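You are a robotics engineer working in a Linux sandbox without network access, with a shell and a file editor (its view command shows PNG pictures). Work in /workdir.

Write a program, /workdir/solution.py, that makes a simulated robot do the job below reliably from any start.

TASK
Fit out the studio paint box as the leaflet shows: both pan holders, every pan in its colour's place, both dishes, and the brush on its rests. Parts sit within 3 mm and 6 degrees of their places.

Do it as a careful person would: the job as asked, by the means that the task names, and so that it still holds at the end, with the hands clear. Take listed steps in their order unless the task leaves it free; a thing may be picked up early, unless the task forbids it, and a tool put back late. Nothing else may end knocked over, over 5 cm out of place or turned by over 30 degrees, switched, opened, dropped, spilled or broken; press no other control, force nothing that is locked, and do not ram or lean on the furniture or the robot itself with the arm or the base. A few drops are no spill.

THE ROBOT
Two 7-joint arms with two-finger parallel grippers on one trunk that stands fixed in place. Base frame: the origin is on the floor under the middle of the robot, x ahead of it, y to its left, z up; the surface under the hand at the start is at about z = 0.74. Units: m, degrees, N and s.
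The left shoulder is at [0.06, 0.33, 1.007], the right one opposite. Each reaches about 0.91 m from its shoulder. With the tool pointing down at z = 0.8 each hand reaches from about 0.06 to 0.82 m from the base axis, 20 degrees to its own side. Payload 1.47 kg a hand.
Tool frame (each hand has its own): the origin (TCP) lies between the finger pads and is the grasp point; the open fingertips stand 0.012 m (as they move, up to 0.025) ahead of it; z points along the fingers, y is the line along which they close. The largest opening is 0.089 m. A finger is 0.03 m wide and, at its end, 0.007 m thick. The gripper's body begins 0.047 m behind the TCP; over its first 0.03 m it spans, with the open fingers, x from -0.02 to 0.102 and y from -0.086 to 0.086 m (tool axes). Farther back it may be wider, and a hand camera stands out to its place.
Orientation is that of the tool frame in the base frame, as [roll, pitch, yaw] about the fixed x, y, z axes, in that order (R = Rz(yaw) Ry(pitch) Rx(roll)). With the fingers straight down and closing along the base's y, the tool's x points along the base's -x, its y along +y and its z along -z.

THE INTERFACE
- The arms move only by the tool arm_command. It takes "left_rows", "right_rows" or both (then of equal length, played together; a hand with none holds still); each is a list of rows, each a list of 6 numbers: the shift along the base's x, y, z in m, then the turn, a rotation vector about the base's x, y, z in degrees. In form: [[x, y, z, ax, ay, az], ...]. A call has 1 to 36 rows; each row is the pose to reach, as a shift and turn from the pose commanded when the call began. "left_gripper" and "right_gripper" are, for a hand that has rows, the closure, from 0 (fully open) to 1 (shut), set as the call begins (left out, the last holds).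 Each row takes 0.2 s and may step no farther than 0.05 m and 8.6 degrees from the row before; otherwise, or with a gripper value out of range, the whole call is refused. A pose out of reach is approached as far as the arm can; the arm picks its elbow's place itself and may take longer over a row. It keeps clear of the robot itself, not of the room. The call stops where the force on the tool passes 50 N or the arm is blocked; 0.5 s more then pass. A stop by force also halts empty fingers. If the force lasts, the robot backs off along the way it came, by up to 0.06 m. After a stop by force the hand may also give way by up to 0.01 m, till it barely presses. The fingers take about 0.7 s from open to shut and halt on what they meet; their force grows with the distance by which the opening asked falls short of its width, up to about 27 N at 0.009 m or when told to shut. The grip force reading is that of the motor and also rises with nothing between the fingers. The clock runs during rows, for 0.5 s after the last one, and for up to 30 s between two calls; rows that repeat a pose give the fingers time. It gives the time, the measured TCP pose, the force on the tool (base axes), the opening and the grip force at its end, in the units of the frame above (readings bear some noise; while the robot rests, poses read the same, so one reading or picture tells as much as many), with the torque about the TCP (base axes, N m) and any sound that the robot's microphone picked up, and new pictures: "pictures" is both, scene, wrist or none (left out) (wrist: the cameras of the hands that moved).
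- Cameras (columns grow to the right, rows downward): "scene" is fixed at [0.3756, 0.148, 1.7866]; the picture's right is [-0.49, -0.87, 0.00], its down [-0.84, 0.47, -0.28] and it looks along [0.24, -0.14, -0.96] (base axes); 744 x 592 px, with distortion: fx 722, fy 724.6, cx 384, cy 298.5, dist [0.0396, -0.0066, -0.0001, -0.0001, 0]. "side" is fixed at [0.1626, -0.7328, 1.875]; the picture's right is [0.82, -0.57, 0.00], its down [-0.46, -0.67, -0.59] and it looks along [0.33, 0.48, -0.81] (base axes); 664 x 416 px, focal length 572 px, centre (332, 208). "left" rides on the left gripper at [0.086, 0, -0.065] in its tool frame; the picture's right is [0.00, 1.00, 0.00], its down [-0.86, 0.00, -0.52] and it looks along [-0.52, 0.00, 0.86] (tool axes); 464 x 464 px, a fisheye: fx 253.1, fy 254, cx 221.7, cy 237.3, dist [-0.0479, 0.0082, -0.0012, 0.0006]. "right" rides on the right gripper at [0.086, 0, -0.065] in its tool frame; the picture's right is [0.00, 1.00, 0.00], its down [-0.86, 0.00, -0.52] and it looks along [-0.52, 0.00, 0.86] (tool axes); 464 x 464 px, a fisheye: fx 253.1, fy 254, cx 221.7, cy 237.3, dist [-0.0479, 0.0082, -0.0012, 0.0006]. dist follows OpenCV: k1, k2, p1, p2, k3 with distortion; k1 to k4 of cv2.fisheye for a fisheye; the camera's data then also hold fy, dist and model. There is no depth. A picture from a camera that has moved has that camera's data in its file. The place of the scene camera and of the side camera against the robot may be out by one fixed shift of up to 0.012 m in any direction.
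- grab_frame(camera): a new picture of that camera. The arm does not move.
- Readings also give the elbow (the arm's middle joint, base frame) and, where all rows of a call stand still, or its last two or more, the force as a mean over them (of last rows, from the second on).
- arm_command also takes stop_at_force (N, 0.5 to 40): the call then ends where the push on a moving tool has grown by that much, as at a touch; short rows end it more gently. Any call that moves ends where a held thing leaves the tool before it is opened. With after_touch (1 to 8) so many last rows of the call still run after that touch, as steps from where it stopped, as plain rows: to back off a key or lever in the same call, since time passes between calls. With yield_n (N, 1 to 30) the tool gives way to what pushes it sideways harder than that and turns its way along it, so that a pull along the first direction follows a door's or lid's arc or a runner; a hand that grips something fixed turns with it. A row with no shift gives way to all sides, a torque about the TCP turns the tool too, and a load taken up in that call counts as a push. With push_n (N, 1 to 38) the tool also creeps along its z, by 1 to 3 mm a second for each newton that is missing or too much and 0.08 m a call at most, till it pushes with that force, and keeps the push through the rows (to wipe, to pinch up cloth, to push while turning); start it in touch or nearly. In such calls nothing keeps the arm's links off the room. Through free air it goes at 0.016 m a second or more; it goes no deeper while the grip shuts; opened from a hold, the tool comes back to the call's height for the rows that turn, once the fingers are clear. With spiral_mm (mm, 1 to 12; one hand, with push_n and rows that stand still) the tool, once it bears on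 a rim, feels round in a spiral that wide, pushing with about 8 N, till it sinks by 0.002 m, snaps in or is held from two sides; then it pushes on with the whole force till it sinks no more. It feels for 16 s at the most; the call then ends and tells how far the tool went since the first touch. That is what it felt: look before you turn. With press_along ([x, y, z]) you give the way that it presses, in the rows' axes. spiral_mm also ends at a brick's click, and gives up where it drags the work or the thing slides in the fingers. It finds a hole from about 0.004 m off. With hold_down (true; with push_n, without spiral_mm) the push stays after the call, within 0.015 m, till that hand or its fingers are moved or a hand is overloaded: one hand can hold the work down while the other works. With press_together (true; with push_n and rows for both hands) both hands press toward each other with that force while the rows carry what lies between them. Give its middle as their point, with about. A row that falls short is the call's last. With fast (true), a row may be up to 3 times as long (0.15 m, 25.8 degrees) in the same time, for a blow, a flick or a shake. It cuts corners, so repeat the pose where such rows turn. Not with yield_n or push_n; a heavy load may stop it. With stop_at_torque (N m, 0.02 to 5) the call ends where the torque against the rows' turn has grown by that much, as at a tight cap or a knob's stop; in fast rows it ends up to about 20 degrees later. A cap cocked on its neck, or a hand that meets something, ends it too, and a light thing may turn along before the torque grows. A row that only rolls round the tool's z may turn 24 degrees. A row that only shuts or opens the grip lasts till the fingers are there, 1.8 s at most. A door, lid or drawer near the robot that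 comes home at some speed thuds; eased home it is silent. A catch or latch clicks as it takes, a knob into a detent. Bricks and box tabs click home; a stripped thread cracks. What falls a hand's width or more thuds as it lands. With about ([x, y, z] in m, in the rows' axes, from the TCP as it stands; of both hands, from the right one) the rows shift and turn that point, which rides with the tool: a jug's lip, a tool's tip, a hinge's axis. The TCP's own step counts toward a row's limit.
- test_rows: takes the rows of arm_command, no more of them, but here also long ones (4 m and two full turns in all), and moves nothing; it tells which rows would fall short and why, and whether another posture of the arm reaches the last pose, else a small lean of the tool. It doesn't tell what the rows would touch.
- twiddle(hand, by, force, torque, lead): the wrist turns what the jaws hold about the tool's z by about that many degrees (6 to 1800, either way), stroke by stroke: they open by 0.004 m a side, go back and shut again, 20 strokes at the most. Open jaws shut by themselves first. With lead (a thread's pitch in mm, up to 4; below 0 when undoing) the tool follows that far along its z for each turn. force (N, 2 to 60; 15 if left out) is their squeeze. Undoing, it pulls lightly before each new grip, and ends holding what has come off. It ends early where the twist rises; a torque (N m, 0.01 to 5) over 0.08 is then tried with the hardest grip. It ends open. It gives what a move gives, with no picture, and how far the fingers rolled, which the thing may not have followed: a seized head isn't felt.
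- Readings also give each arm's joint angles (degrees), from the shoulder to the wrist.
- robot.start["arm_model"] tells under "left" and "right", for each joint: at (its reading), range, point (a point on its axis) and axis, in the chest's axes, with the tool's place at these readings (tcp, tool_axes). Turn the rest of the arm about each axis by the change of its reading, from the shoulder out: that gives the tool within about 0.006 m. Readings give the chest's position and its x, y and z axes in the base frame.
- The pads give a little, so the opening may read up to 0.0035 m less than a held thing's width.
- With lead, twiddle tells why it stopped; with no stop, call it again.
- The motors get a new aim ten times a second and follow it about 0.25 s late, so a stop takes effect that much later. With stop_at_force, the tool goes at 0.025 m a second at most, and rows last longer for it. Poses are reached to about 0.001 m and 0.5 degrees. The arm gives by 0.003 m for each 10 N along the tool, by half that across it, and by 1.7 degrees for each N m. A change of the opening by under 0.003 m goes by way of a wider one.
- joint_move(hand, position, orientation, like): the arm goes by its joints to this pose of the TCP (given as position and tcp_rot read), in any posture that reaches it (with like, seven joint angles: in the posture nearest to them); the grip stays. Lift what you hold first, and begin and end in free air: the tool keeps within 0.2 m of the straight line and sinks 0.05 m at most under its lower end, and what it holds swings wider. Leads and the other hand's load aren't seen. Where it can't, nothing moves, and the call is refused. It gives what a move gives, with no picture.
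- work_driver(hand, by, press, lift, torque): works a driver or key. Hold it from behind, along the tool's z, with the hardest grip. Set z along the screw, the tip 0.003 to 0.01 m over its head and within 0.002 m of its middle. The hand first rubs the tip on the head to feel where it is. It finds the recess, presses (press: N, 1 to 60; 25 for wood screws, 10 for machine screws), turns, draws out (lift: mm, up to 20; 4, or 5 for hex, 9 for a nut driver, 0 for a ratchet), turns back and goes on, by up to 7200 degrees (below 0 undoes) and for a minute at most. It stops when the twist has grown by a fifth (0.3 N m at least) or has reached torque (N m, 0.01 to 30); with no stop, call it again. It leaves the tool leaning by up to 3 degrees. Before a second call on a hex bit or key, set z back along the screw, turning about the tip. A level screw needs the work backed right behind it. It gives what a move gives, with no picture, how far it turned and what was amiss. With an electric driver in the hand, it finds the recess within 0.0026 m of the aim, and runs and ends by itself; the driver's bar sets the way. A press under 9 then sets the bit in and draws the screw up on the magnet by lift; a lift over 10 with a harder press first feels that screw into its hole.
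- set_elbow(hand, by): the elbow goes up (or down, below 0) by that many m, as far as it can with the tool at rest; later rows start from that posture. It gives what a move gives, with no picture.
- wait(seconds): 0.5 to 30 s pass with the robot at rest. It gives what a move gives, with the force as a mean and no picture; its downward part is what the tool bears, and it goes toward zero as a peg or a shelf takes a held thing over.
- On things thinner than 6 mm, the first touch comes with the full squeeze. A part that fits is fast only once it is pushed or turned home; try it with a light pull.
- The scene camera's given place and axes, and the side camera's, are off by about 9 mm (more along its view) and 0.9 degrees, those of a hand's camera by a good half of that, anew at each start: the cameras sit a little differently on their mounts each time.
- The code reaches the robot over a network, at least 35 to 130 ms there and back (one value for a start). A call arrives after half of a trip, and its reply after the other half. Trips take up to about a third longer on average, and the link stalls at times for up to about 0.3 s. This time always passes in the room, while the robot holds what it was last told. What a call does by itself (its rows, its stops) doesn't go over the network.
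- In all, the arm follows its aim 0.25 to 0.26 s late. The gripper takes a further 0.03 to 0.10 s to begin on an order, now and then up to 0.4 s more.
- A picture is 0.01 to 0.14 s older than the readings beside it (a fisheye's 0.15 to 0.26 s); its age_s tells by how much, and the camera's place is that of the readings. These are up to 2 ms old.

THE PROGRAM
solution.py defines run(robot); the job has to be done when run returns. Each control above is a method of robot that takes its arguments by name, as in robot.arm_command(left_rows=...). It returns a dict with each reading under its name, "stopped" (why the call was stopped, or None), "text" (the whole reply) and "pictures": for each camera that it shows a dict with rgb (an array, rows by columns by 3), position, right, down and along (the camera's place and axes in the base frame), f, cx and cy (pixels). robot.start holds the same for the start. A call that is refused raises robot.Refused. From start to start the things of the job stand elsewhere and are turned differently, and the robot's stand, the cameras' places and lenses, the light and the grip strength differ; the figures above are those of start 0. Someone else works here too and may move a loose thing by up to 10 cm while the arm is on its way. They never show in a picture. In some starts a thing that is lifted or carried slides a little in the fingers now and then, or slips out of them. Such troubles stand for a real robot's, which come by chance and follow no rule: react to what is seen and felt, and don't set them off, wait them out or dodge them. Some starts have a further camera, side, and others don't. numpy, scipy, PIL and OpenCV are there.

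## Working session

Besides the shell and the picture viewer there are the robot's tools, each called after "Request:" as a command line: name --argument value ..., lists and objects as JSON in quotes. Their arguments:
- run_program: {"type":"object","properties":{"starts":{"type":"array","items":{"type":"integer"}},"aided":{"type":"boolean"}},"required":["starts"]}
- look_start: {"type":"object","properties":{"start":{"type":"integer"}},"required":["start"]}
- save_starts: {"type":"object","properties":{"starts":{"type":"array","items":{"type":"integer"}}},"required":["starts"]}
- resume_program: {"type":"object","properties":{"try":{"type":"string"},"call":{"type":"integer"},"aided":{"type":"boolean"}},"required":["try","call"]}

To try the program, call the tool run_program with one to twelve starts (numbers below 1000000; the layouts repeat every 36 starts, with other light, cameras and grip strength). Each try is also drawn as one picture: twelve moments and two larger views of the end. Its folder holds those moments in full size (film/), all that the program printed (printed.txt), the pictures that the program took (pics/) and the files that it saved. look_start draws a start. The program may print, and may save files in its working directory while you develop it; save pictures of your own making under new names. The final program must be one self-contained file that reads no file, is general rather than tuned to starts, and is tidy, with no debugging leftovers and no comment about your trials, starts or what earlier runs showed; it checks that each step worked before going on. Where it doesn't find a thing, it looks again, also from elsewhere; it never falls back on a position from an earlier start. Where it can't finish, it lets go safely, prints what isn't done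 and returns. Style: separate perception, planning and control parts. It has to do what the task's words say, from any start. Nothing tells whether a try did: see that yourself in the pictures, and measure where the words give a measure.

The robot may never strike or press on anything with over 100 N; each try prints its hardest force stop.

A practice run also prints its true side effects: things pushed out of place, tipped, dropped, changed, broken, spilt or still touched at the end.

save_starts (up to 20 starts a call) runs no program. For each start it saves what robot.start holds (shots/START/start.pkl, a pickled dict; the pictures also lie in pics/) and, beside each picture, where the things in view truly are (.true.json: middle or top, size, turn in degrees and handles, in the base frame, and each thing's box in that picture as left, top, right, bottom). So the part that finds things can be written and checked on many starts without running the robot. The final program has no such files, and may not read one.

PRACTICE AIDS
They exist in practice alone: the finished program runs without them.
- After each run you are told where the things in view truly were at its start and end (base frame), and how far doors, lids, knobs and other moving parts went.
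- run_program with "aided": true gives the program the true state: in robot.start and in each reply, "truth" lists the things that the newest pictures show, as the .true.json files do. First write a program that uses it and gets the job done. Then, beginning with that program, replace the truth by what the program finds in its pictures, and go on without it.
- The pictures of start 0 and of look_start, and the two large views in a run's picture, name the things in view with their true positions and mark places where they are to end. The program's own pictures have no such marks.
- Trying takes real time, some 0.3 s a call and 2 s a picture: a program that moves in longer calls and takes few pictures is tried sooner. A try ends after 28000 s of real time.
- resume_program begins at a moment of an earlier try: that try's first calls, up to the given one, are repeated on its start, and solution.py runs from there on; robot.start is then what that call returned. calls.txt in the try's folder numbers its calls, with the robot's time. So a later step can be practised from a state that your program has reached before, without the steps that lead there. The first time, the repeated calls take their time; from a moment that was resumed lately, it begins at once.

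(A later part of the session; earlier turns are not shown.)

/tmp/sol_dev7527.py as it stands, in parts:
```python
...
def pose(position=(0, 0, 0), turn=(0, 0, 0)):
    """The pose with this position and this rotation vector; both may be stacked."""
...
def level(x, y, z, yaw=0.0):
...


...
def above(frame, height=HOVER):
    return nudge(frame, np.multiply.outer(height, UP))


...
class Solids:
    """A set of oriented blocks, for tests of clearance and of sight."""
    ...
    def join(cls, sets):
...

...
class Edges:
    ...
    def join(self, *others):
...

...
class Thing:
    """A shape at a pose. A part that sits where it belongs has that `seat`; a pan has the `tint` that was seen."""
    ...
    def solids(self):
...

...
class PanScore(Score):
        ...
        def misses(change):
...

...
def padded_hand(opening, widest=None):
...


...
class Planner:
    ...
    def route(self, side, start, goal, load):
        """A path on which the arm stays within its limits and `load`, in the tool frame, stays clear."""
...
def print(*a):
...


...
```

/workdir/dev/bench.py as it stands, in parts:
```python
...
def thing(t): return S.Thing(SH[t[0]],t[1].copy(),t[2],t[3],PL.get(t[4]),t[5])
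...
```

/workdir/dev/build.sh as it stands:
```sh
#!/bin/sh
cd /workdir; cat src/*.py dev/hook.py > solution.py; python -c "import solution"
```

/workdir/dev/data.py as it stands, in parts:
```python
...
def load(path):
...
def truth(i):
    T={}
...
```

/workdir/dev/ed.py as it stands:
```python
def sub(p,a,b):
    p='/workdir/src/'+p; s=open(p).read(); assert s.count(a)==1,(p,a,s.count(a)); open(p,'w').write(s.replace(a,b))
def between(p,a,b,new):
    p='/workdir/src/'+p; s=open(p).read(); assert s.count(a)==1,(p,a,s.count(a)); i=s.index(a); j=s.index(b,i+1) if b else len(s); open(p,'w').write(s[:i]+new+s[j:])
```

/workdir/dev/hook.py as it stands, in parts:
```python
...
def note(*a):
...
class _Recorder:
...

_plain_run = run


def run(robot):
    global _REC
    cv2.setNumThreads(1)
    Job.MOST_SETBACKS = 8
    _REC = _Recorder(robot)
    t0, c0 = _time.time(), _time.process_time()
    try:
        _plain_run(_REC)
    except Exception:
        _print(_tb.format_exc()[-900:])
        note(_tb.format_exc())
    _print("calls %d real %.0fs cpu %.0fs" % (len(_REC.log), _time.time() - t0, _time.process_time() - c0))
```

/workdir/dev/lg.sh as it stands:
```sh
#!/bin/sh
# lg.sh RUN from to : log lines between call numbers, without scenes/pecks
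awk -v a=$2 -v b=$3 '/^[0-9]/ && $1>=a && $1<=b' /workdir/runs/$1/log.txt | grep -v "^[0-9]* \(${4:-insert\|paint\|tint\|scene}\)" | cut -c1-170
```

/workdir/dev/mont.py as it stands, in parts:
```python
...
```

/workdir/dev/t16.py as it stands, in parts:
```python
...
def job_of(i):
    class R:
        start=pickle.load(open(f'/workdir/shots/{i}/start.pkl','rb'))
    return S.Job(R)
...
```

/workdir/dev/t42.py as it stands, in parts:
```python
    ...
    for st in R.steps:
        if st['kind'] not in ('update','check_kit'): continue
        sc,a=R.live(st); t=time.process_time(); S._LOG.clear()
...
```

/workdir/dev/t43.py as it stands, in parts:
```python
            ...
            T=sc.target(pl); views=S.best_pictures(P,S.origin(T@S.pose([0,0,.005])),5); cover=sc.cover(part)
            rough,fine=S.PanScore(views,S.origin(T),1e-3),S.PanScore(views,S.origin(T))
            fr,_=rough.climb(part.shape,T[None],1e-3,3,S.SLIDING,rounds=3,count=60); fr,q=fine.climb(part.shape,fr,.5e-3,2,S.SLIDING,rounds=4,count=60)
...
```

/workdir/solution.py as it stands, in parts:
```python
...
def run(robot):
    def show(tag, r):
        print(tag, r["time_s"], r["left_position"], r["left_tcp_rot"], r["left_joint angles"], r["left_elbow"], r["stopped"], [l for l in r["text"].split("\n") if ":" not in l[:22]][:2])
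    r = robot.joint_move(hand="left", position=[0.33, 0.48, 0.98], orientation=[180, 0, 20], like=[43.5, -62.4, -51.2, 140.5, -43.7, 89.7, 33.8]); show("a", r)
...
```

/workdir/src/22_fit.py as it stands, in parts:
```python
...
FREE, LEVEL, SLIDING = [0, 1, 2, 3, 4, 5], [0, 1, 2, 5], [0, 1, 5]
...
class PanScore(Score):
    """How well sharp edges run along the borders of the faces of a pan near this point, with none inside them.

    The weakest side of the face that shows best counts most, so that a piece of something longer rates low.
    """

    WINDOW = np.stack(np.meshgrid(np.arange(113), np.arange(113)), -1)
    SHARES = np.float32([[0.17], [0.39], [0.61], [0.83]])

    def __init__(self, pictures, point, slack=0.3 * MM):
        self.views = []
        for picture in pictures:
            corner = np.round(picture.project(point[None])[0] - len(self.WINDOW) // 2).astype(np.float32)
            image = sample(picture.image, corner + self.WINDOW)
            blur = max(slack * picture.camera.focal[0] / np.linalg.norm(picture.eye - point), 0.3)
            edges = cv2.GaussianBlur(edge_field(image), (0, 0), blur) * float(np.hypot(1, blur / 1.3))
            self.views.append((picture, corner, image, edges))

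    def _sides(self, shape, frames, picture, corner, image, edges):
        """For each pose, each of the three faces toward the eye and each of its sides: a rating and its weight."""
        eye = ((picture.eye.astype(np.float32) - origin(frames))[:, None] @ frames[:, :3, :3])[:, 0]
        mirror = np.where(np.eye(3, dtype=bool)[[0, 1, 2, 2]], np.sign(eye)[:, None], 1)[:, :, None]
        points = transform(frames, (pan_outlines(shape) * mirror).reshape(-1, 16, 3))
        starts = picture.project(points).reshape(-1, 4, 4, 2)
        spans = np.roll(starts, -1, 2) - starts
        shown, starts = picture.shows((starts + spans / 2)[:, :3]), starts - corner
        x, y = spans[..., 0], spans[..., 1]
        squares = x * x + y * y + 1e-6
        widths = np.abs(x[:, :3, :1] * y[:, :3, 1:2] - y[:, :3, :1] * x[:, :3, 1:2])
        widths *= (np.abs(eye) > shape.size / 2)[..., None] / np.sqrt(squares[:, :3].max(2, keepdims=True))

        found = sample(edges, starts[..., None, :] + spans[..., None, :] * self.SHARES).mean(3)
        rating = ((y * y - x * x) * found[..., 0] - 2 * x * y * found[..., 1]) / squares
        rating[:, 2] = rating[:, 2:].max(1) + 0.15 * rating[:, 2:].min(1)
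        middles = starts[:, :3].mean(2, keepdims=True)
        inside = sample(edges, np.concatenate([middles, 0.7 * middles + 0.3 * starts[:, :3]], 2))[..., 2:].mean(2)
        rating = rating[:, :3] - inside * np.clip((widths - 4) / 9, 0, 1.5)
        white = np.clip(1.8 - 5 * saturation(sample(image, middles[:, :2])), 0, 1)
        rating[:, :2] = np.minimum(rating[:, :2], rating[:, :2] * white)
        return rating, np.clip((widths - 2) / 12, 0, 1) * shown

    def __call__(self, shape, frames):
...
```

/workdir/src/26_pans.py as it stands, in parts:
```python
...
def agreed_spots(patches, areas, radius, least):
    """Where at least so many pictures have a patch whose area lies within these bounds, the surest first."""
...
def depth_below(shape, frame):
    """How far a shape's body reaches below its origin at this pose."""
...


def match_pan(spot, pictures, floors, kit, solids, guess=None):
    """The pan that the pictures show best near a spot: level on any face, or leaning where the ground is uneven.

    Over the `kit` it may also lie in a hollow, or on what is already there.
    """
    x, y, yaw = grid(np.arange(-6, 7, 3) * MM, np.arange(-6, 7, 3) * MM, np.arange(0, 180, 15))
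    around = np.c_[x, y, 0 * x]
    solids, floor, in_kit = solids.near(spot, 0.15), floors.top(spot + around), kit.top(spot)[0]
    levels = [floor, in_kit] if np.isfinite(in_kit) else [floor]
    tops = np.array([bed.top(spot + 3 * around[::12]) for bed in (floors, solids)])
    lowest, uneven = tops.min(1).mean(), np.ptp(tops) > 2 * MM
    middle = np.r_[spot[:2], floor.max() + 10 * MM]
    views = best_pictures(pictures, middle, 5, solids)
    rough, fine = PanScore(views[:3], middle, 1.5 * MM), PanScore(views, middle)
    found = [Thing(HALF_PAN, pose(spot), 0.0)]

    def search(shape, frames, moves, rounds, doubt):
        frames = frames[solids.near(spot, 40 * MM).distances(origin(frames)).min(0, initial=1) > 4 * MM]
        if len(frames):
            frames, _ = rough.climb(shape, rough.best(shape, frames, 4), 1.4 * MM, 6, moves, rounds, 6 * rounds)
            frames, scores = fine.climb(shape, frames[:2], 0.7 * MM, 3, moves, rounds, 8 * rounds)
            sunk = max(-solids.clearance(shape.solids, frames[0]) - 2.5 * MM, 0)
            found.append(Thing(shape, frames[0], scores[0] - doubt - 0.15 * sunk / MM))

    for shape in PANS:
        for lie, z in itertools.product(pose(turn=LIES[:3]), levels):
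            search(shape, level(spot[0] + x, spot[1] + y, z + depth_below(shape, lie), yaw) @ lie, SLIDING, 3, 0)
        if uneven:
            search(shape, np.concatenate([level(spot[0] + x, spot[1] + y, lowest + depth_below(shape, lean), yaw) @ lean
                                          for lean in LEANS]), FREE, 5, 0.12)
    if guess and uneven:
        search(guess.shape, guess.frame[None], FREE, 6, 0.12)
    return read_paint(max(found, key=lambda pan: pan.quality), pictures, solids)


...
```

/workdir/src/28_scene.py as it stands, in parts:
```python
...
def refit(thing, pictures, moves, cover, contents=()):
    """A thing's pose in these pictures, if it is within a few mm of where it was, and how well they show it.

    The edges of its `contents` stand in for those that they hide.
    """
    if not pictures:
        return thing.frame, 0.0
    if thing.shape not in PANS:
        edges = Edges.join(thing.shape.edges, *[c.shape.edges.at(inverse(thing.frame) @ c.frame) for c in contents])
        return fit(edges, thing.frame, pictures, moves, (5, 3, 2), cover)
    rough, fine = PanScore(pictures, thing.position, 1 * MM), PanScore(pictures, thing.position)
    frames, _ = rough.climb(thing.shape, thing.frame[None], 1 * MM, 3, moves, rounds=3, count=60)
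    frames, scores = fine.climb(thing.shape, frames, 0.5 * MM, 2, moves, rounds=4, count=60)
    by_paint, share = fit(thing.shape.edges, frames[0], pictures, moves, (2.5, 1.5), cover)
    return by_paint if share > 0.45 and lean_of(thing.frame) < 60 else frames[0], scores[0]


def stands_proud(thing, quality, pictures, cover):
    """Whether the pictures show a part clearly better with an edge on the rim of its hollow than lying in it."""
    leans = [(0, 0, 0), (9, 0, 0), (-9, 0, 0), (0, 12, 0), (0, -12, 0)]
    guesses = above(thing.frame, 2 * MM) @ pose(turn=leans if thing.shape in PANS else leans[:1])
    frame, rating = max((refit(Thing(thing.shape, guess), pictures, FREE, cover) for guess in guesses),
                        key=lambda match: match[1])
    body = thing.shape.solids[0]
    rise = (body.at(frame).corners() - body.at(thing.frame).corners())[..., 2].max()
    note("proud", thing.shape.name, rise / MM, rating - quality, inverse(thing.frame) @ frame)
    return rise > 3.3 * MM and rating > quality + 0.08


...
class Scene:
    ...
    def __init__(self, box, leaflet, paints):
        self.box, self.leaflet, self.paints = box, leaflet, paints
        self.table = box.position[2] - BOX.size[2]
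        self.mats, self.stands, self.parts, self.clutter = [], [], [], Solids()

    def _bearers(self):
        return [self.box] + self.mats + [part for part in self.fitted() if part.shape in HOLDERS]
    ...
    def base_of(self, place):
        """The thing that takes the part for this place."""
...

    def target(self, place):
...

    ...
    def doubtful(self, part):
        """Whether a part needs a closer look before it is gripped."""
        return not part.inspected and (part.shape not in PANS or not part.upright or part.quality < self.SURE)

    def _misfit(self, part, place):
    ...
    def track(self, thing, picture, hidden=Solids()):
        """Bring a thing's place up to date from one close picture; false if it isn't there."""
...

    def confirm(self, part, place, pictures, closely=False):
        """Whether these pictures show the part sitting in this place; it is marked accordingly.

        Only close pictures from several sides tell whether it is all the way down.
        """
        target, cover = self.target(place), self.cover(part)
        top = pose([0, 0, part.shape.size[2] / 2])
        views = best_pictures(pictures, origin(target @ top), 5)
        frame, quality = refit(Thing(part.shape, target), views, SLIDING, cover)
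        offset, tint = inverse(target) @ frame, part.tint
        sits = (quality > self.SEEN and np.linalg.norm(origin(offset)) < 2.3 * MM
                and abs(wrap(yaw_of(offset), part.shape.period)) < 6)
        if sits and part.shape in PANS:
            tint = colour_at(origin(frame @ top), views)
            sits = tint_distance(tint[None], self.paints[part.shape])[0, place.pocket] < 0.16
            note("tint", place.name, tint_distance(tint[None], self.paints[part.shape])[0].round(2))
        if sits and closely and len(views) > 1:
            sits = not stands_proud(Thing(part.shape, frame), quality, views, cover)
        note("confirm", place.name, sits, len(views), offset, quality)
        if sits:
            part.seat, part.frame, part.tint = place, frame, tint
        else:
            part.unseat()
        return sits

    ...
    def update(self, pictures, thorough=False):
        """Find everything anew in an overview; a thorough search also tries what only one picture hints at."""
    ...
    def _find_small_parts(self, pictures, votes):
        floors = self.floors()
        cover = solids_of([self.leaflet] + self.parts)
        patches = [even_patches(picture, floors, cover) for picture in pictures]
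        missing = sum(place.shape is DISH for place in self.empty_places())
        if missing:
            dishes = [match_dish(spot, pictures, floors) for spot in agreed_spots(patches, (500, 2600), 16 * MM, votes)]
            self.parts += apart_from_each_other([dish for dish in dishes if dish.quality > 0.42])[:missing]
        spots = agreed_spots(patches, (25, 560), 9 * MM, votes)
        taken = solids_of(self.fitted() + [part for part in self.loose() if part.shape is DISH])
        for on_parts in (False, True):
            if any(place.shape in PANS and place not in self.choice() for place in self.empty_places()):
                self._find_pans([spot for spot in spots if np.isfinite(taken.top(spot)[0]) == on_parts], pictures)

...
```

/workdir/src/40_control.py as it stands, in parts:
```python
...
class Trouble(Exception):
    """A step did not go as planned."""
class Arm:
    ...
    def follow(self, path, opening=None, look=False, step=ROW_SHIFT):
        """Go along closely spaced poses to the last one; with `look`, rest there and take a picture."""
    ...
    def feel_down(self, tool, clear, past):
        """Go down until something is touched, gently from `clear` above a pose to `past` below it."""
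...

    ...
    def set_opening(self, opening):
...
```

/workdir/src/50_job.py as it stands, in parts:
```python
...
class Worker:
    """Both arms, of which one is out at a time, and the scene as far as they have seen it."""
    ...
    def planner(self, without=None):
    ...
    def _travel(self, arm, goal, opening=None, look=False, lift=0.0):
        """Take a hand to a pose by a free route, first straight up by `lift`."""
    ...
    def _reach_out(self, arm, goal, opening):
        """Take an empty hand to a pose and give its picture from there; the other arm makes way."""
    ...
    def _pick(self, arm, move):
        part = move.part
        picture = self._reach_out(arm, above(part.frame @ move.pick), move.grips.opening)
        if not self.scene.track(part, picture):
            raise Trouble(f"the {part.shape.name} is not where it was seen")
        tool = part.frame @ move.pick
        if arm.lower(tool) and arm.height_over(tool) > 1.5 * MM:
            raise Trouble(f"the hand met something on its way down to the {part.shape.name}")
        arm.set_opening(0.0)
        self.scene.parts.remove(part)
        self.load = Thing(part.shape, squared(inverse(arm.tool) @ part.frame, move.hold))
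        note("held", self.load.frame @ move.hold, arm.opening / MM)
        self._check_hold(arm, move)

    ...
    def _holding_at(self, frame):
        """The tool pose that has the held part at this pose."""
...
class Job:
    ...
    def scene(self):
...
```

```bash
cd /workdir && sh dev/lg.sh 015_start4 94 135; sed -n '/^94 scene/,/missing/p' runs/015_start4/log.txt; python - <<'EOF'
import sys; sys.path.insert(0,'/workdir/dev')
from data import *
# how far from the nearer shoulder do things lie at the starts?
D=[]
for i in range(36):
    T=truth(i); d=[(np.hypot(t['centre'][0]-.06,abs(t['centre'][1])-.33),n,t['centre']) for n,t in T.items() if 'centre' in t]
    d.sort(reverse=True); D.append(d[0]); 
D.sort(reverse=True)
for d in D[:14]: print('%.3f'%d[0],d[1],d[2])
EOF
```

```text
94 box box [0.4 0.2 0.0|0.0 0.0 -0.1] 0.80
94 confirm full pan holder True 5 [0.6 0.0 0.0|0.0 0.0 -0.0] 0.86
94 confirm half pan holder True 5 [0.8 -0.1 0.0|0.0 0.0 -0.1] 0.83
94 carry left <full pan 731.7,356.6,743.7 y91 l0 q0.72> -> full pan 1 w30/44 lean0 cost0.38 tip[0. 0. 0.]
96 track full pan [-0.7 0.7 0.0|0.0 0.0 1.8] 0.56
98 held [0.7 0.0 0.6|0.0 -0.0 0.0] 30.50
99 track full pan holder [-0.4 -0.2 0.0|0.0 0.0 0.0] 0.84
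103 track full pan holder [0.6 -0.2 0.0|0.0 0.0 0.1] 0.78
103 confirm full pan 1 True 1 [0.3 0.4 0.0|0.0 0.0 0.8] 0.48
103 carry left <full pan 690.1,313.2,752.7 y158 l0 q0.71> -> full pan 2 w30/44 lean0 cost0.39 tip[3. 0. 0.]
104 track full pan [-1.1 0.4 0.0|0.0 0.0 0.8] 0.54
106 held [-0.2 -0.0 0.3|-0.0 -0.1 0.0] 30.10
107 track full pan holder [-0.1 -0.0 0.0|0.0 0.0 0.0] 0.91
111 track full pan holder [0.6 0.0 0.0|0.0 0.0 -0.1] 0.80
111 confirm full pan 2 True 1 [0.9 -0.3 0.0|0.0 0.0 1.0] 0.50
111 carry left <full pan 922.8,227.7,743.7 y50 l0 q0.74> -> aside[430.0 90.0 751.7|30.0 0.5 1.8] w19/39 lean48 cost8.13 tip[-6.  0.  6.]
112 track full pan [-3.5 -3.3 0.0|0.0 0.0 2.8] 0.13
112 PRINT Setback: the full pan is not where it was seen.
133 box box [-0.6 0.3 0.0|0.0 0.0 0.1] 0.81
133 confirm full pan holder True 5 [-0.2 0.4 0.0|0.0 0.0 0.0] 0.90
133 confirm half pan holder True 5 [0.7 -0.1 0.0|0.0 0.0 -0.1] 0.87
133 confirm full pan 1 True 5 [0.3 0.5 0.0|0.0 0.0 1.0] 0.85
133 confirm full pan 2 True 5 [0.5 -0.1 0.0|0.0 0.0 0.3] 0.84
133 carry left <full pan 670.8,171.6,752.7 y1 l0 q0.78> -> full pan 4 w19/33 lean0 cost0.38 tip[ 0.  -0.   1.5]
135 track full pan [-0.2 1.3 0.0|0.0 0.0 0.3] 0.53
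94 scene 
   brush <brush 781.7,-311.0,761.3 y-90 l0 q0.86>
   dish 1 <dish 670.4,-173.0,749.9 y-6 l0 q0.69>
   dish 2 <dish 579.3,-268.6,758.8 y-14 l0 q0.66>
   half pan 6 <half pan 666.0,-245.3,752.7 y65 l0 q0.91>
   half pan 2 <half pan 743.1,-184.3,746.7 y91 l90 q0.87>
   half pan 3 <half pan 737.6,-139.4,743.7 y117 l0 q0.86>
   half pan 8 <half pan 591.3,-382.5,752.7 y106 l0 q0.84>
   full pan 4 <full pan 671.0,171.6,752.7 y2 l0 q0.77>
   full pan 6 <full pan 776.2,-41.2,743.7 y132 l0 q0.76>
   half pan 1 <half pan 490.5,-244.3,743.7 y56 l0 q0.74>
   full pan 3 <full pan 922.8,227.7,743.7 y50 l0 q0.74>
   full pan 1 <full pan 731.7,356.6,743.7 y91 l0 q0.72>
   full pan 2 <full pan 690.1,313.2,752.7 y158 l0 q0.71>
   half pan 5 <half pan 790.5,-234.7,752.7 y34 l0 q0.68>
   full pan 7 <full pan 606.8,372.0,743.7 y5 l0 q0.68>
   half pan 4 <half pan 446.0,-461.3,743.7 y19 l0 q0.66>
   half pan 7 <half pan 669.3,-350.8,752.7 y15 l0 q0.60>
   full pan 5 <full pan 651.6,99.6,752.7 y81 l0 q0.58>
   - <cradle 781.7,-311.0,750.3 y-90 l0 q1.00>
   - <strip 760.8,152.0,753.2 y90 l0 q0.83>
   - <strip 760.8,272.2,753.4 y90 l0 q0.83>
   - <mat 690.1,212.1,743.2 y0 l0 q0.83>
   - <mat 690.4,-311.3,743.2 y0 l0 q0.85>
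   - <box 468.8,-78.2,756.7 y-178 l0 q0.97>
   - <leaflet 830.5,-49.7,738.7 y-90 l0 q0.72>
   missing [] clutter 169
0.868 red full pan [0.922, 0.228, 0.745]
0.818 orange full pan [0.873, 0.237, 0.745]
0.813 yellow full pan [0.866, 0.221, 0.745]
0.813 blue full pan [0.868, 0.24, 0.745]
0.811 yellow full pan [0.866, 0.236, 0.745]
0.808 pink full pan [0.86, 0.216, 0.745]
0.804 cream half pan [0.855, -0.207, 0.745]
0.804 yellow full pan [0.864, 0.303, 0.745]
0.803 orange full pan [0.859, 0.246, 0.745]
0.795 red full pan [0.784, 0.002, 0.745]
0.792 blue full pan [0.78, -0.001, 0.745]
0.786 purple full pan [0.845, 0.282, 0.745]
0.785 red full pan [0.842, 0.267, 0.745]
0.783 red full pan [0.836, 0.225, 0.745]
```

View /workdir/runs/015_start4/film.png

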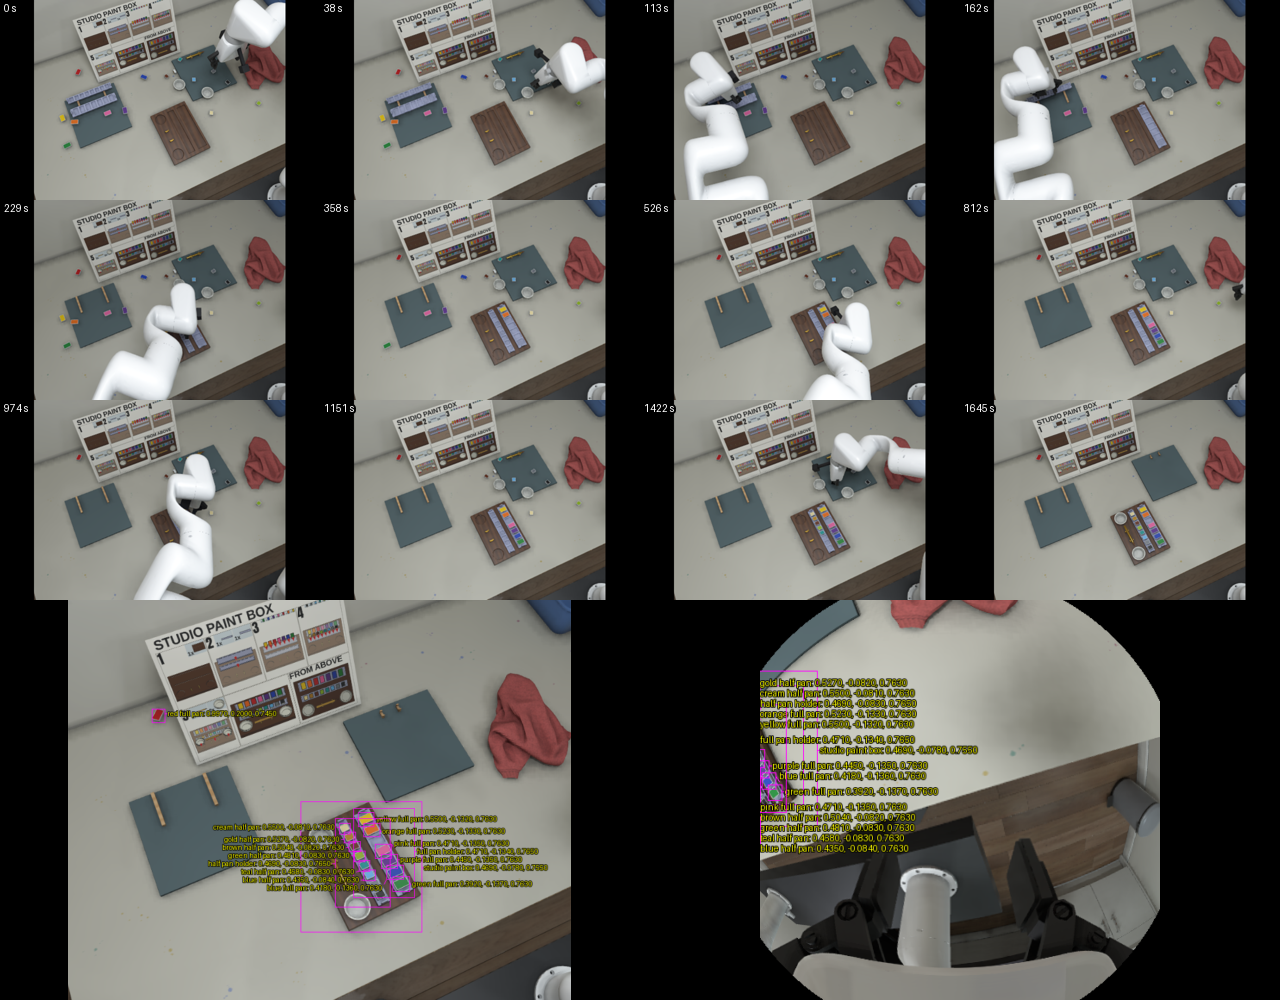

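```bash
cd /workdir && python - <<'EOF'
import sys; sys.path.insert(0,'/workdir/dev')
from ed import *
sub('26_pans.py','''    levels = [floor, in_kit] if np.isfinite(in_kit) else [floor]
''','''    levels = [(floor, 0)] + [(in_kit, 0.15 * (in_kit > floor.max() + MM))] * int(np.isfinite(in_kit))
''')
sub('26_pans.py','''        for lie, z in itertools.product(pose(turn=LIES[:3]), levels):
            search(shape, level(spot[0] + x, spot[1] + y, z + depth_below(shape, lie), yaw) @ lie, SLIDING, 3, 0)
''','''        for lie, (z, doubt) in itertools.product(pose(turn=LIES[:3]), levels):
            search(shape, level(spot[0] + x, spot[1] + y, z + depth_below(shape, lie), yaw) @ lie, SLIDING, 3, doubt)
''')
sub('28_scene.py','''agreed_spots(patches, (500, 2600), 16 * MM, votes)]''','''agreed_spots(patches, (500, 2600), 16 * MM, 1)]''')
sub('28_scene.py','''        self.mats, self.stands, self.parts, self.clutter = [], [], [], Solids()
''','''        self.mats, self.stands, self.parts, self.clutter = [], [], [], Solids()
        self.misses = []
''')
sub('28_scene.py','''        return not part.inspected and (part.shape not in PANS or not part.upright or part.quality < self.SURE)
''','''        plain = part.shape in PANS and part.upright and part.quality > self.SURE and not self._missed(part)
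        plain = plain and not np.isfinite(self.box.solids.top(part.position)[0])
        return not (part.inspected or plain)

    def _missed(self, part):
        return any(np.linalg.norm(part.position - miss) < 4 * MM for miss in self.misses)
''')
sub('28_scene.py','''    def confirm(self, part, place, pictures, closely=False):
''','''    def sight(self, part, picture):
        """Track a part before it is gripped. If it was missed here before and then found again, it is only hidden."""
        if self.track(part, picture) or self._missed(part):
            return True
        self.misses.append(part.position)
        return False

    def confirm(self, part, place, pictures, closely=False):
''')
sub('50_job.py','''        part = move.part
        picture = self._reach_out(arm, above(part.frame @ move.pick), move.grips.opening)
        if not self.scene.track(part, picture):
''','''        part, hover = move.part, above(move.part.frame @ move.pick)
        picture = self._reach_out(arm, hover, move.grips.opening)
        if arm.swivel > self.MOST_SWIVEL:
            picture = self._reach_out(arm, hover, move.grips.opening)
        if not self.scene.sight(part, picture):
''')
EOF
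sh dev/build.sh; cd dev; sed -i "s/if st\['kind'\] not in ('update','check_kit'): continue/if st['kind'] not in os.environ.get('K','update check_kit').split(): continue/" t42.py; K=check_kit python t42.py '015_*' | sed 's/half pan/hp/g; s/full pan/fp/g' | cut -c1-330
```

```text
015_start0 560 check_kit [] 6s seated 19 lost [] missing [] extra [] weak []
    proud rise [0.6, 1.4, 2.4, 1.2, 0.4, 1.0, 1.0, 1.6, 2.5, 3.2, 1.1, 1.4, 3.1, 1.7, 2.1, 1.7, 0.4, 0.6, 1.1] gain [-0.01, 0.05, 0.02, 0.01, 0.02, 0.01, 0.01, 0.01, 0.04, 0.06, 0.07, 0.02, 0.06, 0.06, 0.05, 0.03, 0.03, 0.03, 0.03]
015_start14 504 check_kit [] 7s seated 20 lost [] missing [] extra [] weak []
    proud rise [0.7, 1.0, -0.1, 0.1, 1.9, 0.8, 0.4, 0.9, 1.6, 3.0, 3.0, 1.7, 1.6, 1.0, 1.6, 0.5, 0.3, 0.3, 0.3, 0.2] gain [0.0, 0.01, 0.05, 0.02, 0.01, 0.02, 0.0, 0.0, 0.01, 0.01, 0.01, 0.02, 0.01, 0.01, -0.0, 0.0, 0.0, 0.01, 0.06, 0.03]
015_start16 544 check_kit [] 7s seated 20 lost [] missing [] extra [] weak []
    proud rise [1.1, 0.6, 1.9, 1.9, 1.7, 1.7, 1.9, 1.9, 1.8, 1.9, 1.0, 1.3, 1.7, 1.8, 3.1, 2.7, 2.3, 0.4, 0.4, 0.8] gain [-0.02, -0.01, 0.0, 0.0, 0.0, 0.02, 0.01, 0.03, 0.02, 0.06, 0.05, 0.02, 0.07, 0.03, 0.09, 0.08, 0.01, 0.02, 0.02, 0.02]
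015_start22 538 check_kit [] 6s seated 19 lost [] missing [] extra [] weak ['<hp 690.8,-140.8,751.7 y135 l43 q0.54>']
    proud rise [0.9, 0.5, 0.3, 0.2, 0.9, 0.6, 1.0, 1.6, 1.6, 4.8, 0.3, 0.9, 2.2, 1.4, 1.7, 1.4, -0.3, 0.4, 2.3] gain [-0.01, 0.0, 0.03, 0.01, 0.01, 0.06, -0.0, -0.02, -0.01, 0.06, 0.01, 0.0, 0.0, 0.01, 0.02, -0.0, 0.03, -0.01, 0.0]
015_start26 495 check_kit [] 6s seated 20 lost ['hp 1'] missing [] extra [] weak ['<hp 622.5,-132.6,761.6 y96 l0 q0.50>']
    proud rise [0.6, 1.3, 1.0, 1.4, 0.9, 3.1, 2.0, 1.4, 2.2, 4.8, 1.9, 1.2, 2.1, 1.0, 1.3, 1.1, 0.8, 0.2, -0.1, 1.5] gain [-0.0, -0.01, 0.08, 0.02, -0.01, 0.07, 0.04, 0.01, 0.12, 0.09, 0.0, 0.0, 0.04, 0.03, 0.05, 0.1, 0.0, 0.01, 0.04, -0.02]
015_start4 554 check_kit [] 6s seated 19 lost [] missing ['fp 3'] extra [] weak []
    proud rise [1.7, 0.7, 2.1, 1.8, 2.0, 2.0, 2.2, 2.3, 3.0, 2.7, 2.2, 1.8, 2.5, 2.4, 1.5, 0.7, 0.2, -0.2, 1.8] gain [0.03, 0.03, 0.13, 0.03, 0.12, 0.02, 0.01, 0.03, 0.08, 0.01, 0.05, -0.0, 0.01, 0.0, 0.01, 0.02, -0.01, 0.02, 0.0]
015_start8 379 check_kit [] 6s seated 20 lost [] missing [] extra [] weak []
    proud rise [0.9, 1.0, 1.8, 1.5, 1.6, 1.9, 1.6, 1.7, 1.4, 2.9, 2.6, 1.8, 1.4, 1.3, 1.7, 1.1, 1.2, 0.1, -0.6, 0.4] gain [-0.0, -0.01, -0.0, 0.03, 0.02, 0.0, 0.03, 0.01, 0.04, 0.02, 0.01, 0.05, 0.08, 0.07, 0.08, 0.11, -0.0, -0.01, 0.01, -0.01]
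015_start9 403 check_kit [] 6s seated 20 lost [] missing [] extra [] weak []
    proud rise [0.7, 0.7, 0.8, 1.0, 0.8, 0.6, 0.6, 0.6, 0.5, 1.5, 0.7, 0.6, 0.2, 1.3, 2.0, 1.9, 1.1, -0.5, -0.9, 0.3] gain [0.01, 0.0, 0.03, 0.0, 0.01, 0.02, 0.02, 0.0, 0.02, 0.02, 0.02, 0.01, 0.04, -0.0, 0.02, 0.02, 0.03, 0.11, -0.01, 0.02]
```

```bash
cd /workdir && python - <<'EOF'
import sys; sys.path.insert(0,'/workdir/dev')
from ed import *
sub('22_fit.py','''    The weakest side of the face that shows best counts most, so that a piece of something longer rates low.
''','''    The weakest side of the face that shows best counts most, so that a piece of something longer rates low.
    Of a pan that is `sunk` in a pocket only the top face counts.
''')
sub('22_fit.py','''    def __init__(self, pictures, point, slack=0.3 * MM):
        self.views = []
''','''    def __init__(self, pictures, point, slack=0.3 * MM, sunk=False):
        self.views, self.faces = [], np.array([[not sunk], [not sunk], [True]])
''')
sub('22_fit.py','''        return rating, np.clip((widths - 2) / 12, 0, 1) * shown
''','''        return rating, np.clip((widths - 2) / 12, 0, 1) * shown * self.faces
''')
sub('28_scene.py','''    rough, fine = PanScore(pictures, thing.position, 1 * MM), PanScore(pictures, thing.position)
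''','''    rough, fine = (PanScore(pictures, thing.position, slack, bool(thing.seat)) for slack in (1 * MM, 0.3 * MM))
''')
sub('28_scene.py','''refit(Thing(thing.shape, guess), pictures, FREE, cover)''','''refit(replace(thing, frame=guess), pictures, FREE, cover)''')
sub('28_scene.py','''refit(Thing(part.shape, target), views, SLIDING, cover)''','''refit(Thing(part.shape, target, seat=place), views, SLIDING, cover)''')
sub('28_scene.py','''stands_proud(Thing(part.shape, frame), quality, views, cover)''','''stands_proud(Thing(part.shape, frame, seat=place), quality, views, cover)''')
EOF
cd dev; sed -i 's/rough,fine=S.PanScore(views,S.origin(T),1e-3),S.PanScore(views,S.origin(T))/rough,fine=S.PanScore(views,S.origin(T),1e-3,True),S.PanScore(views,S.origin(T),3e-4,True)/' t43.py
(K=check_kit python t42.py '015_*' | sed 's/half pan/hp/g; s/full pan/fp/g' | cut -c1-330 > /tmp/a.txt & python t43.py 015_start14 015_start26 015_start22 015_start0 | sed 's/half pan/hp/g; s/full pan/fp/g' | grep -v "^015.*hp 1" > /tmp/b.txt; wait); cat /tmp/a.txt /tmp/b.txt
```

```text
015_start0 560 check_kit [] 6s seated 19 lost [] missing [] extra [] weak []
    proud rise [0.6, 1.4, 2.6, 1.2, 0.6, 1.0, 1.0, 1.7, 2.6, 2.5, 1.4, 1.2, 3.3, 1.1, 1.7, 1.7, 0.4, 0.6, 1.1] gain [-0.01, 0.05, 0.03, 0.01, 0.03, 0.01, 0.01, 0.02, 0.06, 0.04, 0.06, 0.01, 0.06, 0.05, 0.05, 0.05, 0.03, 0.03, 0.03]
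015_start14 504 check_kit [] 7s seated 20 lost [] missing [] extra [] weak []
    proud rise [0.7, 1.0, 0.4, 0.7, 1.9, 0.8, 0.4, 1.0, 0.4, 2.8, 3.8, 1.6, 1.7, 0.4, 1.8, 0.7, 1.1, 0.3, 0.3, 0.2] gain [0.0, 0.01, 0.03, 0.0, 0.01, 0.02, -0.0, 0.01, 0.0, -0.01, 0.01, 0.01, 0.0, 0.0, -0.01, 0.0, 0.04, 0.01, 0.06, 0.03]
015_start16 544 check_kit [] 7s seated 20 lost [] missing [] extra [] weak []
    proud rise [1.1, 0.6, 1.9, 1.8, 1.7, 1.5, 1.9, 2.0, 1.8, 1.3, 0.9, 1.2, 1.6, 2.1, 3.1, 2.6, 2.0, 0.4, 0.4, 0.8] gain [-0.02, -0.01, -0.0, -0.01, 0.01, 0.04, 0.02, 0.04, 0.02, 0.03, 0.03, 0.02, 0.05, 0.02, 0.09, 0.07, 0.04, 0.02, 0.02, 0.02]
015_start22 538 check_kit [] 7s seated 19 lost [] missing [] extra [] weak ['<hp 690.8,-140.8,751.7 y135 l43 q0.54>']
    proud rise [0.9, 0.5, 0.5, 0.2, 0.7, 0.6, 1.0, 1.6, 1.7, 4.1, 0.7, 1.3, 2.2, 1.2, 1.6, 1.9, -0.3, 0.4, 2.3] gain [-0.01, 0.0, 0.02, -0.0, 0.0, 0.05, 0.01, 0.01, -0.0, 0.04, -0.0, -0.0, 0.0, 0.0, 0.01, 0.02, 0.03, -0.01, 0.0]
015_start26 495 check_kit [] 7s seated 20 lost [] missing [] extra [] weak []
    proud rise [0.6, 1.3, 0.8, 1.6, 1.4, 1.9, 2.0, 1.7, 2.2, 3.5, 2.0, 1.4, 2.2, 1.0, 1.3, 1.7, 1.2, 0.2, -0.1, 1.5] gain [-0.0, -0.01, 0.05, 0.02, -0.0, 0.06, 0.04, 0.03, 0.12, 0.06, 0.0, 0.0, 0.03, 0.02, 0.04, 0.1, 0.01, 0.01, 0.04, -0.02]
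015_start4 554 check_kit [] 7s seated 19 lost [] missing ['fp 3'] extra [] weak []
    proud rise [1.7, 0.7, 2.2, 2.0, 2.0, 2.3, 2.3, 2.3, 3.3, 2.5, 2.0, 2.1, 3.3, 2.4, 1.3, 1.0, 0.2, -0.2, 1.8] gain [0.03, 0.03, 0.12, 0.03, 0.12, 0.01, 0.01, 0.02, 0.09, 0.01, 0.05, 0.01, 0.02, 0.0, 0.0, 0.01, -0.01, 0.02, 0.0]
015_start8 379 check_kit [] 7s seated 20 lost [] missing [] extra [] weak []
    proud rise [0.9, 1.0, 1.8, 1.6, 1.6, 1.9, 1.7, 1.7, 1.4, 2.4, 1.8, 1.8, 1.6, 1.5, 1.7, 1.0, 1.2, 0.1, -0.6, 0.4] gain [-0.0, -0.01, 0.02, 0.03, 0.03, 0.01, 0.03, 0.01, 0.02, 0.0, 0.02, 0.05, 0.06, 0.05, 0.08, 0.09, 0.01, -0.01, 0.01, -0.01]
015_start9 403 check_kit [] 7s seated 20 lost [] missing [] extra [] weak []
    proud rise [0.7, 0.7, 0.9, 1.0, 0.8, 0.6, 0.5, 0.6, 0.5, 1.6, 0.9, 0.2, 0.3, 1.7, 2.6, 2.0, 1.2, -0.5, -0.9, 0.3] gain [0.01, 0.0, 0.02, 0.0, 0.01, 0.02, -0.01, -0.01, 0.01, 0.01, 0.02, 0.0, 0.03, 0.01, 0.02, 0.01, 0.01, 0.11, -0.01, 0.02]
015_start14 319 fp 3 0.88 0.81 0.35 -1.99 1.20 0.02 -0.48 1.44 0.82 0.76
015_start14 344 hp 3 0.83 0.87 0.80 -1.67 1.63 0.66 -0.13 1.05 0.76 0.61
015_start14 369 fp 3 0.87 0.89 0.38 -2.04 1.59 0.05 -0.38 1.66 0.79 0.80
015_start14 369 fp 7 0.94 0.97 -0.66 -2.05 -0.05 -0.75 -0.45 0.10 0.86 0.84
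fp 1 27 q [0.77 0.84] q2 [0.53 0.72] climb sd [0.38 0.68 0.66] polish sd [0.32 0.45 0.36]
fp 2 27 q [0.77 0.88] q2 [0.64 0.82] climb sd [0.29 0.33 0.61] polish sd [0.28 0.26 0.18]
fp 3 27 q [0.81 0.92] q2 [0.64 0.86] climb sd [0.2  0.8  0.66] polish sd [0.2  0.43 0.44]
fp 4 25 q [0.65 0.74] q2 [0.51 0.72] climb sd [0.52 0.35 0.97] polish sd [0.5  0.33 0.27]
fp 5 27 q [0.79 0.89] q2 [0.67 0.86] climb sd [0.53 0.47 0.7 ] polish sd [0.4  0.46 0.29]
fp 6 27 q [0.74 0.91] q2 [0.69 0.84] climb sd [0.21 0.58 0.7 ] polish sd [0.25 0.31 0.28]
fp 7 27 q [0.74 0.87] q2 [0.73 0.85] climb sd [0.29 0.58 0.62] polish sd [0.27 0.32 0.18]
hp 1 25 q [0.63 0.78] q2 [0.   0.12] climb sd [0.34 0.51 0.85] polish sd [1.42 1.25 0.71]
hp 2 24 q [0.64 0.76] q2 [0.53 0.81] climb sd [0.27 0.24 0.86] polish sd [0.24 0.3  0.41]
hp 3 24 q [0.67 0.84] q2 [0.65 0.87] climb sd [0.39 0.44 0.9 ] polish sd [0.4  0.23 0.27]
hp 4 24 q [0.61 0.78] q2 [0.48 0.72] climb sd [0.42 0.42 0.83] polish sd [0.47 0.37 0.44]
hp 5 22 q [0.64 0.81] q2 [0.64 0.78] climb sd [0.49 0.57 0.63] polish sd [0.35 0.39 0.34]
hp 6 18 q [0.63 0.72] q2 [0.5  0.64] climb sd [0.28 0.47 0.79] polish sd [0.4  0.34 0.38]
hp 7 6 q [0.73 0.75] q2 [0.76 0.83] climb sd [0.12 0.19 0.56] polish sd [0.11 0.18 0.32]
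hp 8 10 q [0.94 1.05] q2 [0.68 0.91] climb sd [0.32 0.25 0.88] polish sd [0.29 0.19 0.46]
```

```bash
cd /workdir && python - <<'EOF'
import sys; sys.path.insert(0,'/workdir/dev')
from ed import *
sub('28_scene.py','rating > quality + 0.08','rating > quality + 0.11')
s=open('dev/hook.py').read()
s=s.replace('''_plain_run = run
''','''_SIGNS = {}
_PLANS = {}


def _sabotage(robot):
    """Practice only: misplace or drop some parts on purpose, to try the recovery."""
    global _MOST_CALLS
    plan = dict(_PLANS.get(_SIGNS.get(tuple(robot.start["left_position"])), {}))
    if not plan:
        return
    _MOST_CALLS, Job.MOST_SETBACKS = 900, 14
    plain = Worker._insert

    def insert(self, arm, move):
        what = plan.pop(move.place.name, None)
        if what is None:
            return plain(self, arm, move)
        note("SABOTAGE", move.place.name, what)
        scene, place = self.scene, move.place
        hover = above(self._holding_at(scene.target(place) @ move.goal))
        if isinstance(what, float):
            path = self.planner().route(arm.side, above(arm.tool), hover, Solids.join([padded_hand(arm.opening), self.load.solids]))
            arm.follow(path[:max(int(what * len(path)), 2)])
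            arm.set_opening(min(arm.opening + 20 * MM, OPENINGS[-1]))
            arm.set_opening(0.0)
            raise Trouble("dropped on purpose")
        picture = self._travel(arm, hover, look=True, lift=HOVER)
        scene.track(scene.base_of(place), picture, self.load.solids.at(arm.tool))
        arm.feel_down(self._holding_at(scene.target(place) @ pose(np.array(what + (0,)) * MM) @ move.goal), 9 * MM, 2 * MM)
        return True
    Worker._insert = insert


_plain_run = run
''').replace('''    _REC = _Recorder(robot)
''','''    _REC = _Recorder(robot)
    _sabotage(robot)
''')
open('dev/hook.py','w').write(s)
open('dev/build.sh','w').write('''#!/bin/sh
cd /workdir; cat src/*.py dev/hook.py dev/plans.py > solution.py; python -c "import solution"
''')
import pickle
signs={tuple(pickle.load(open(f'shots/{i}/start.pkl','rb'))['left_position']):i for i in range(36)}
print(len(signs))
open('dev/signs.txt','w').write(repr(signs))
EOF
cat > dev/mkplans.py <<'EOF'
import sys
signs=eval(open('/workdir/dev/signs.txt').read()); plans=eval(sys.stdin.read() or '{}')
open('/workdir/dev/plans.py','w').write('\n\n_SIGNS.update(%r)\n_PLANS.update(%r)\n'%({k:v for k,v in signs.items() if v in plans},plans))
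EOF
python dev/mkplans.py <<'EOF'
{1:{'full pan 2':(1.7,0),'full pan 4':(0,1.8),'full pan 6':(3,0),'half pan 1':(0,-1.7),'half pan 3':(-1.7,0),'half pan 5':(0,3),'half pan 7':(1.7,1.7),'dish 1':(3,0)},
 2:{'half pan holder':1.0,'full pan 3':1.0,'full pan 6':0.9,'half pan 2':0.92,'half pan 6':1.0,'dish 1':0.95,'brush':0.9}}
EOF
sh dev/build.sh; rm -rf v/src_017; cp -r src v/src_017; df -h /workdir | tail -1
```

```text
36
/dev/vda        252G  5.6G   76G   7% /
```

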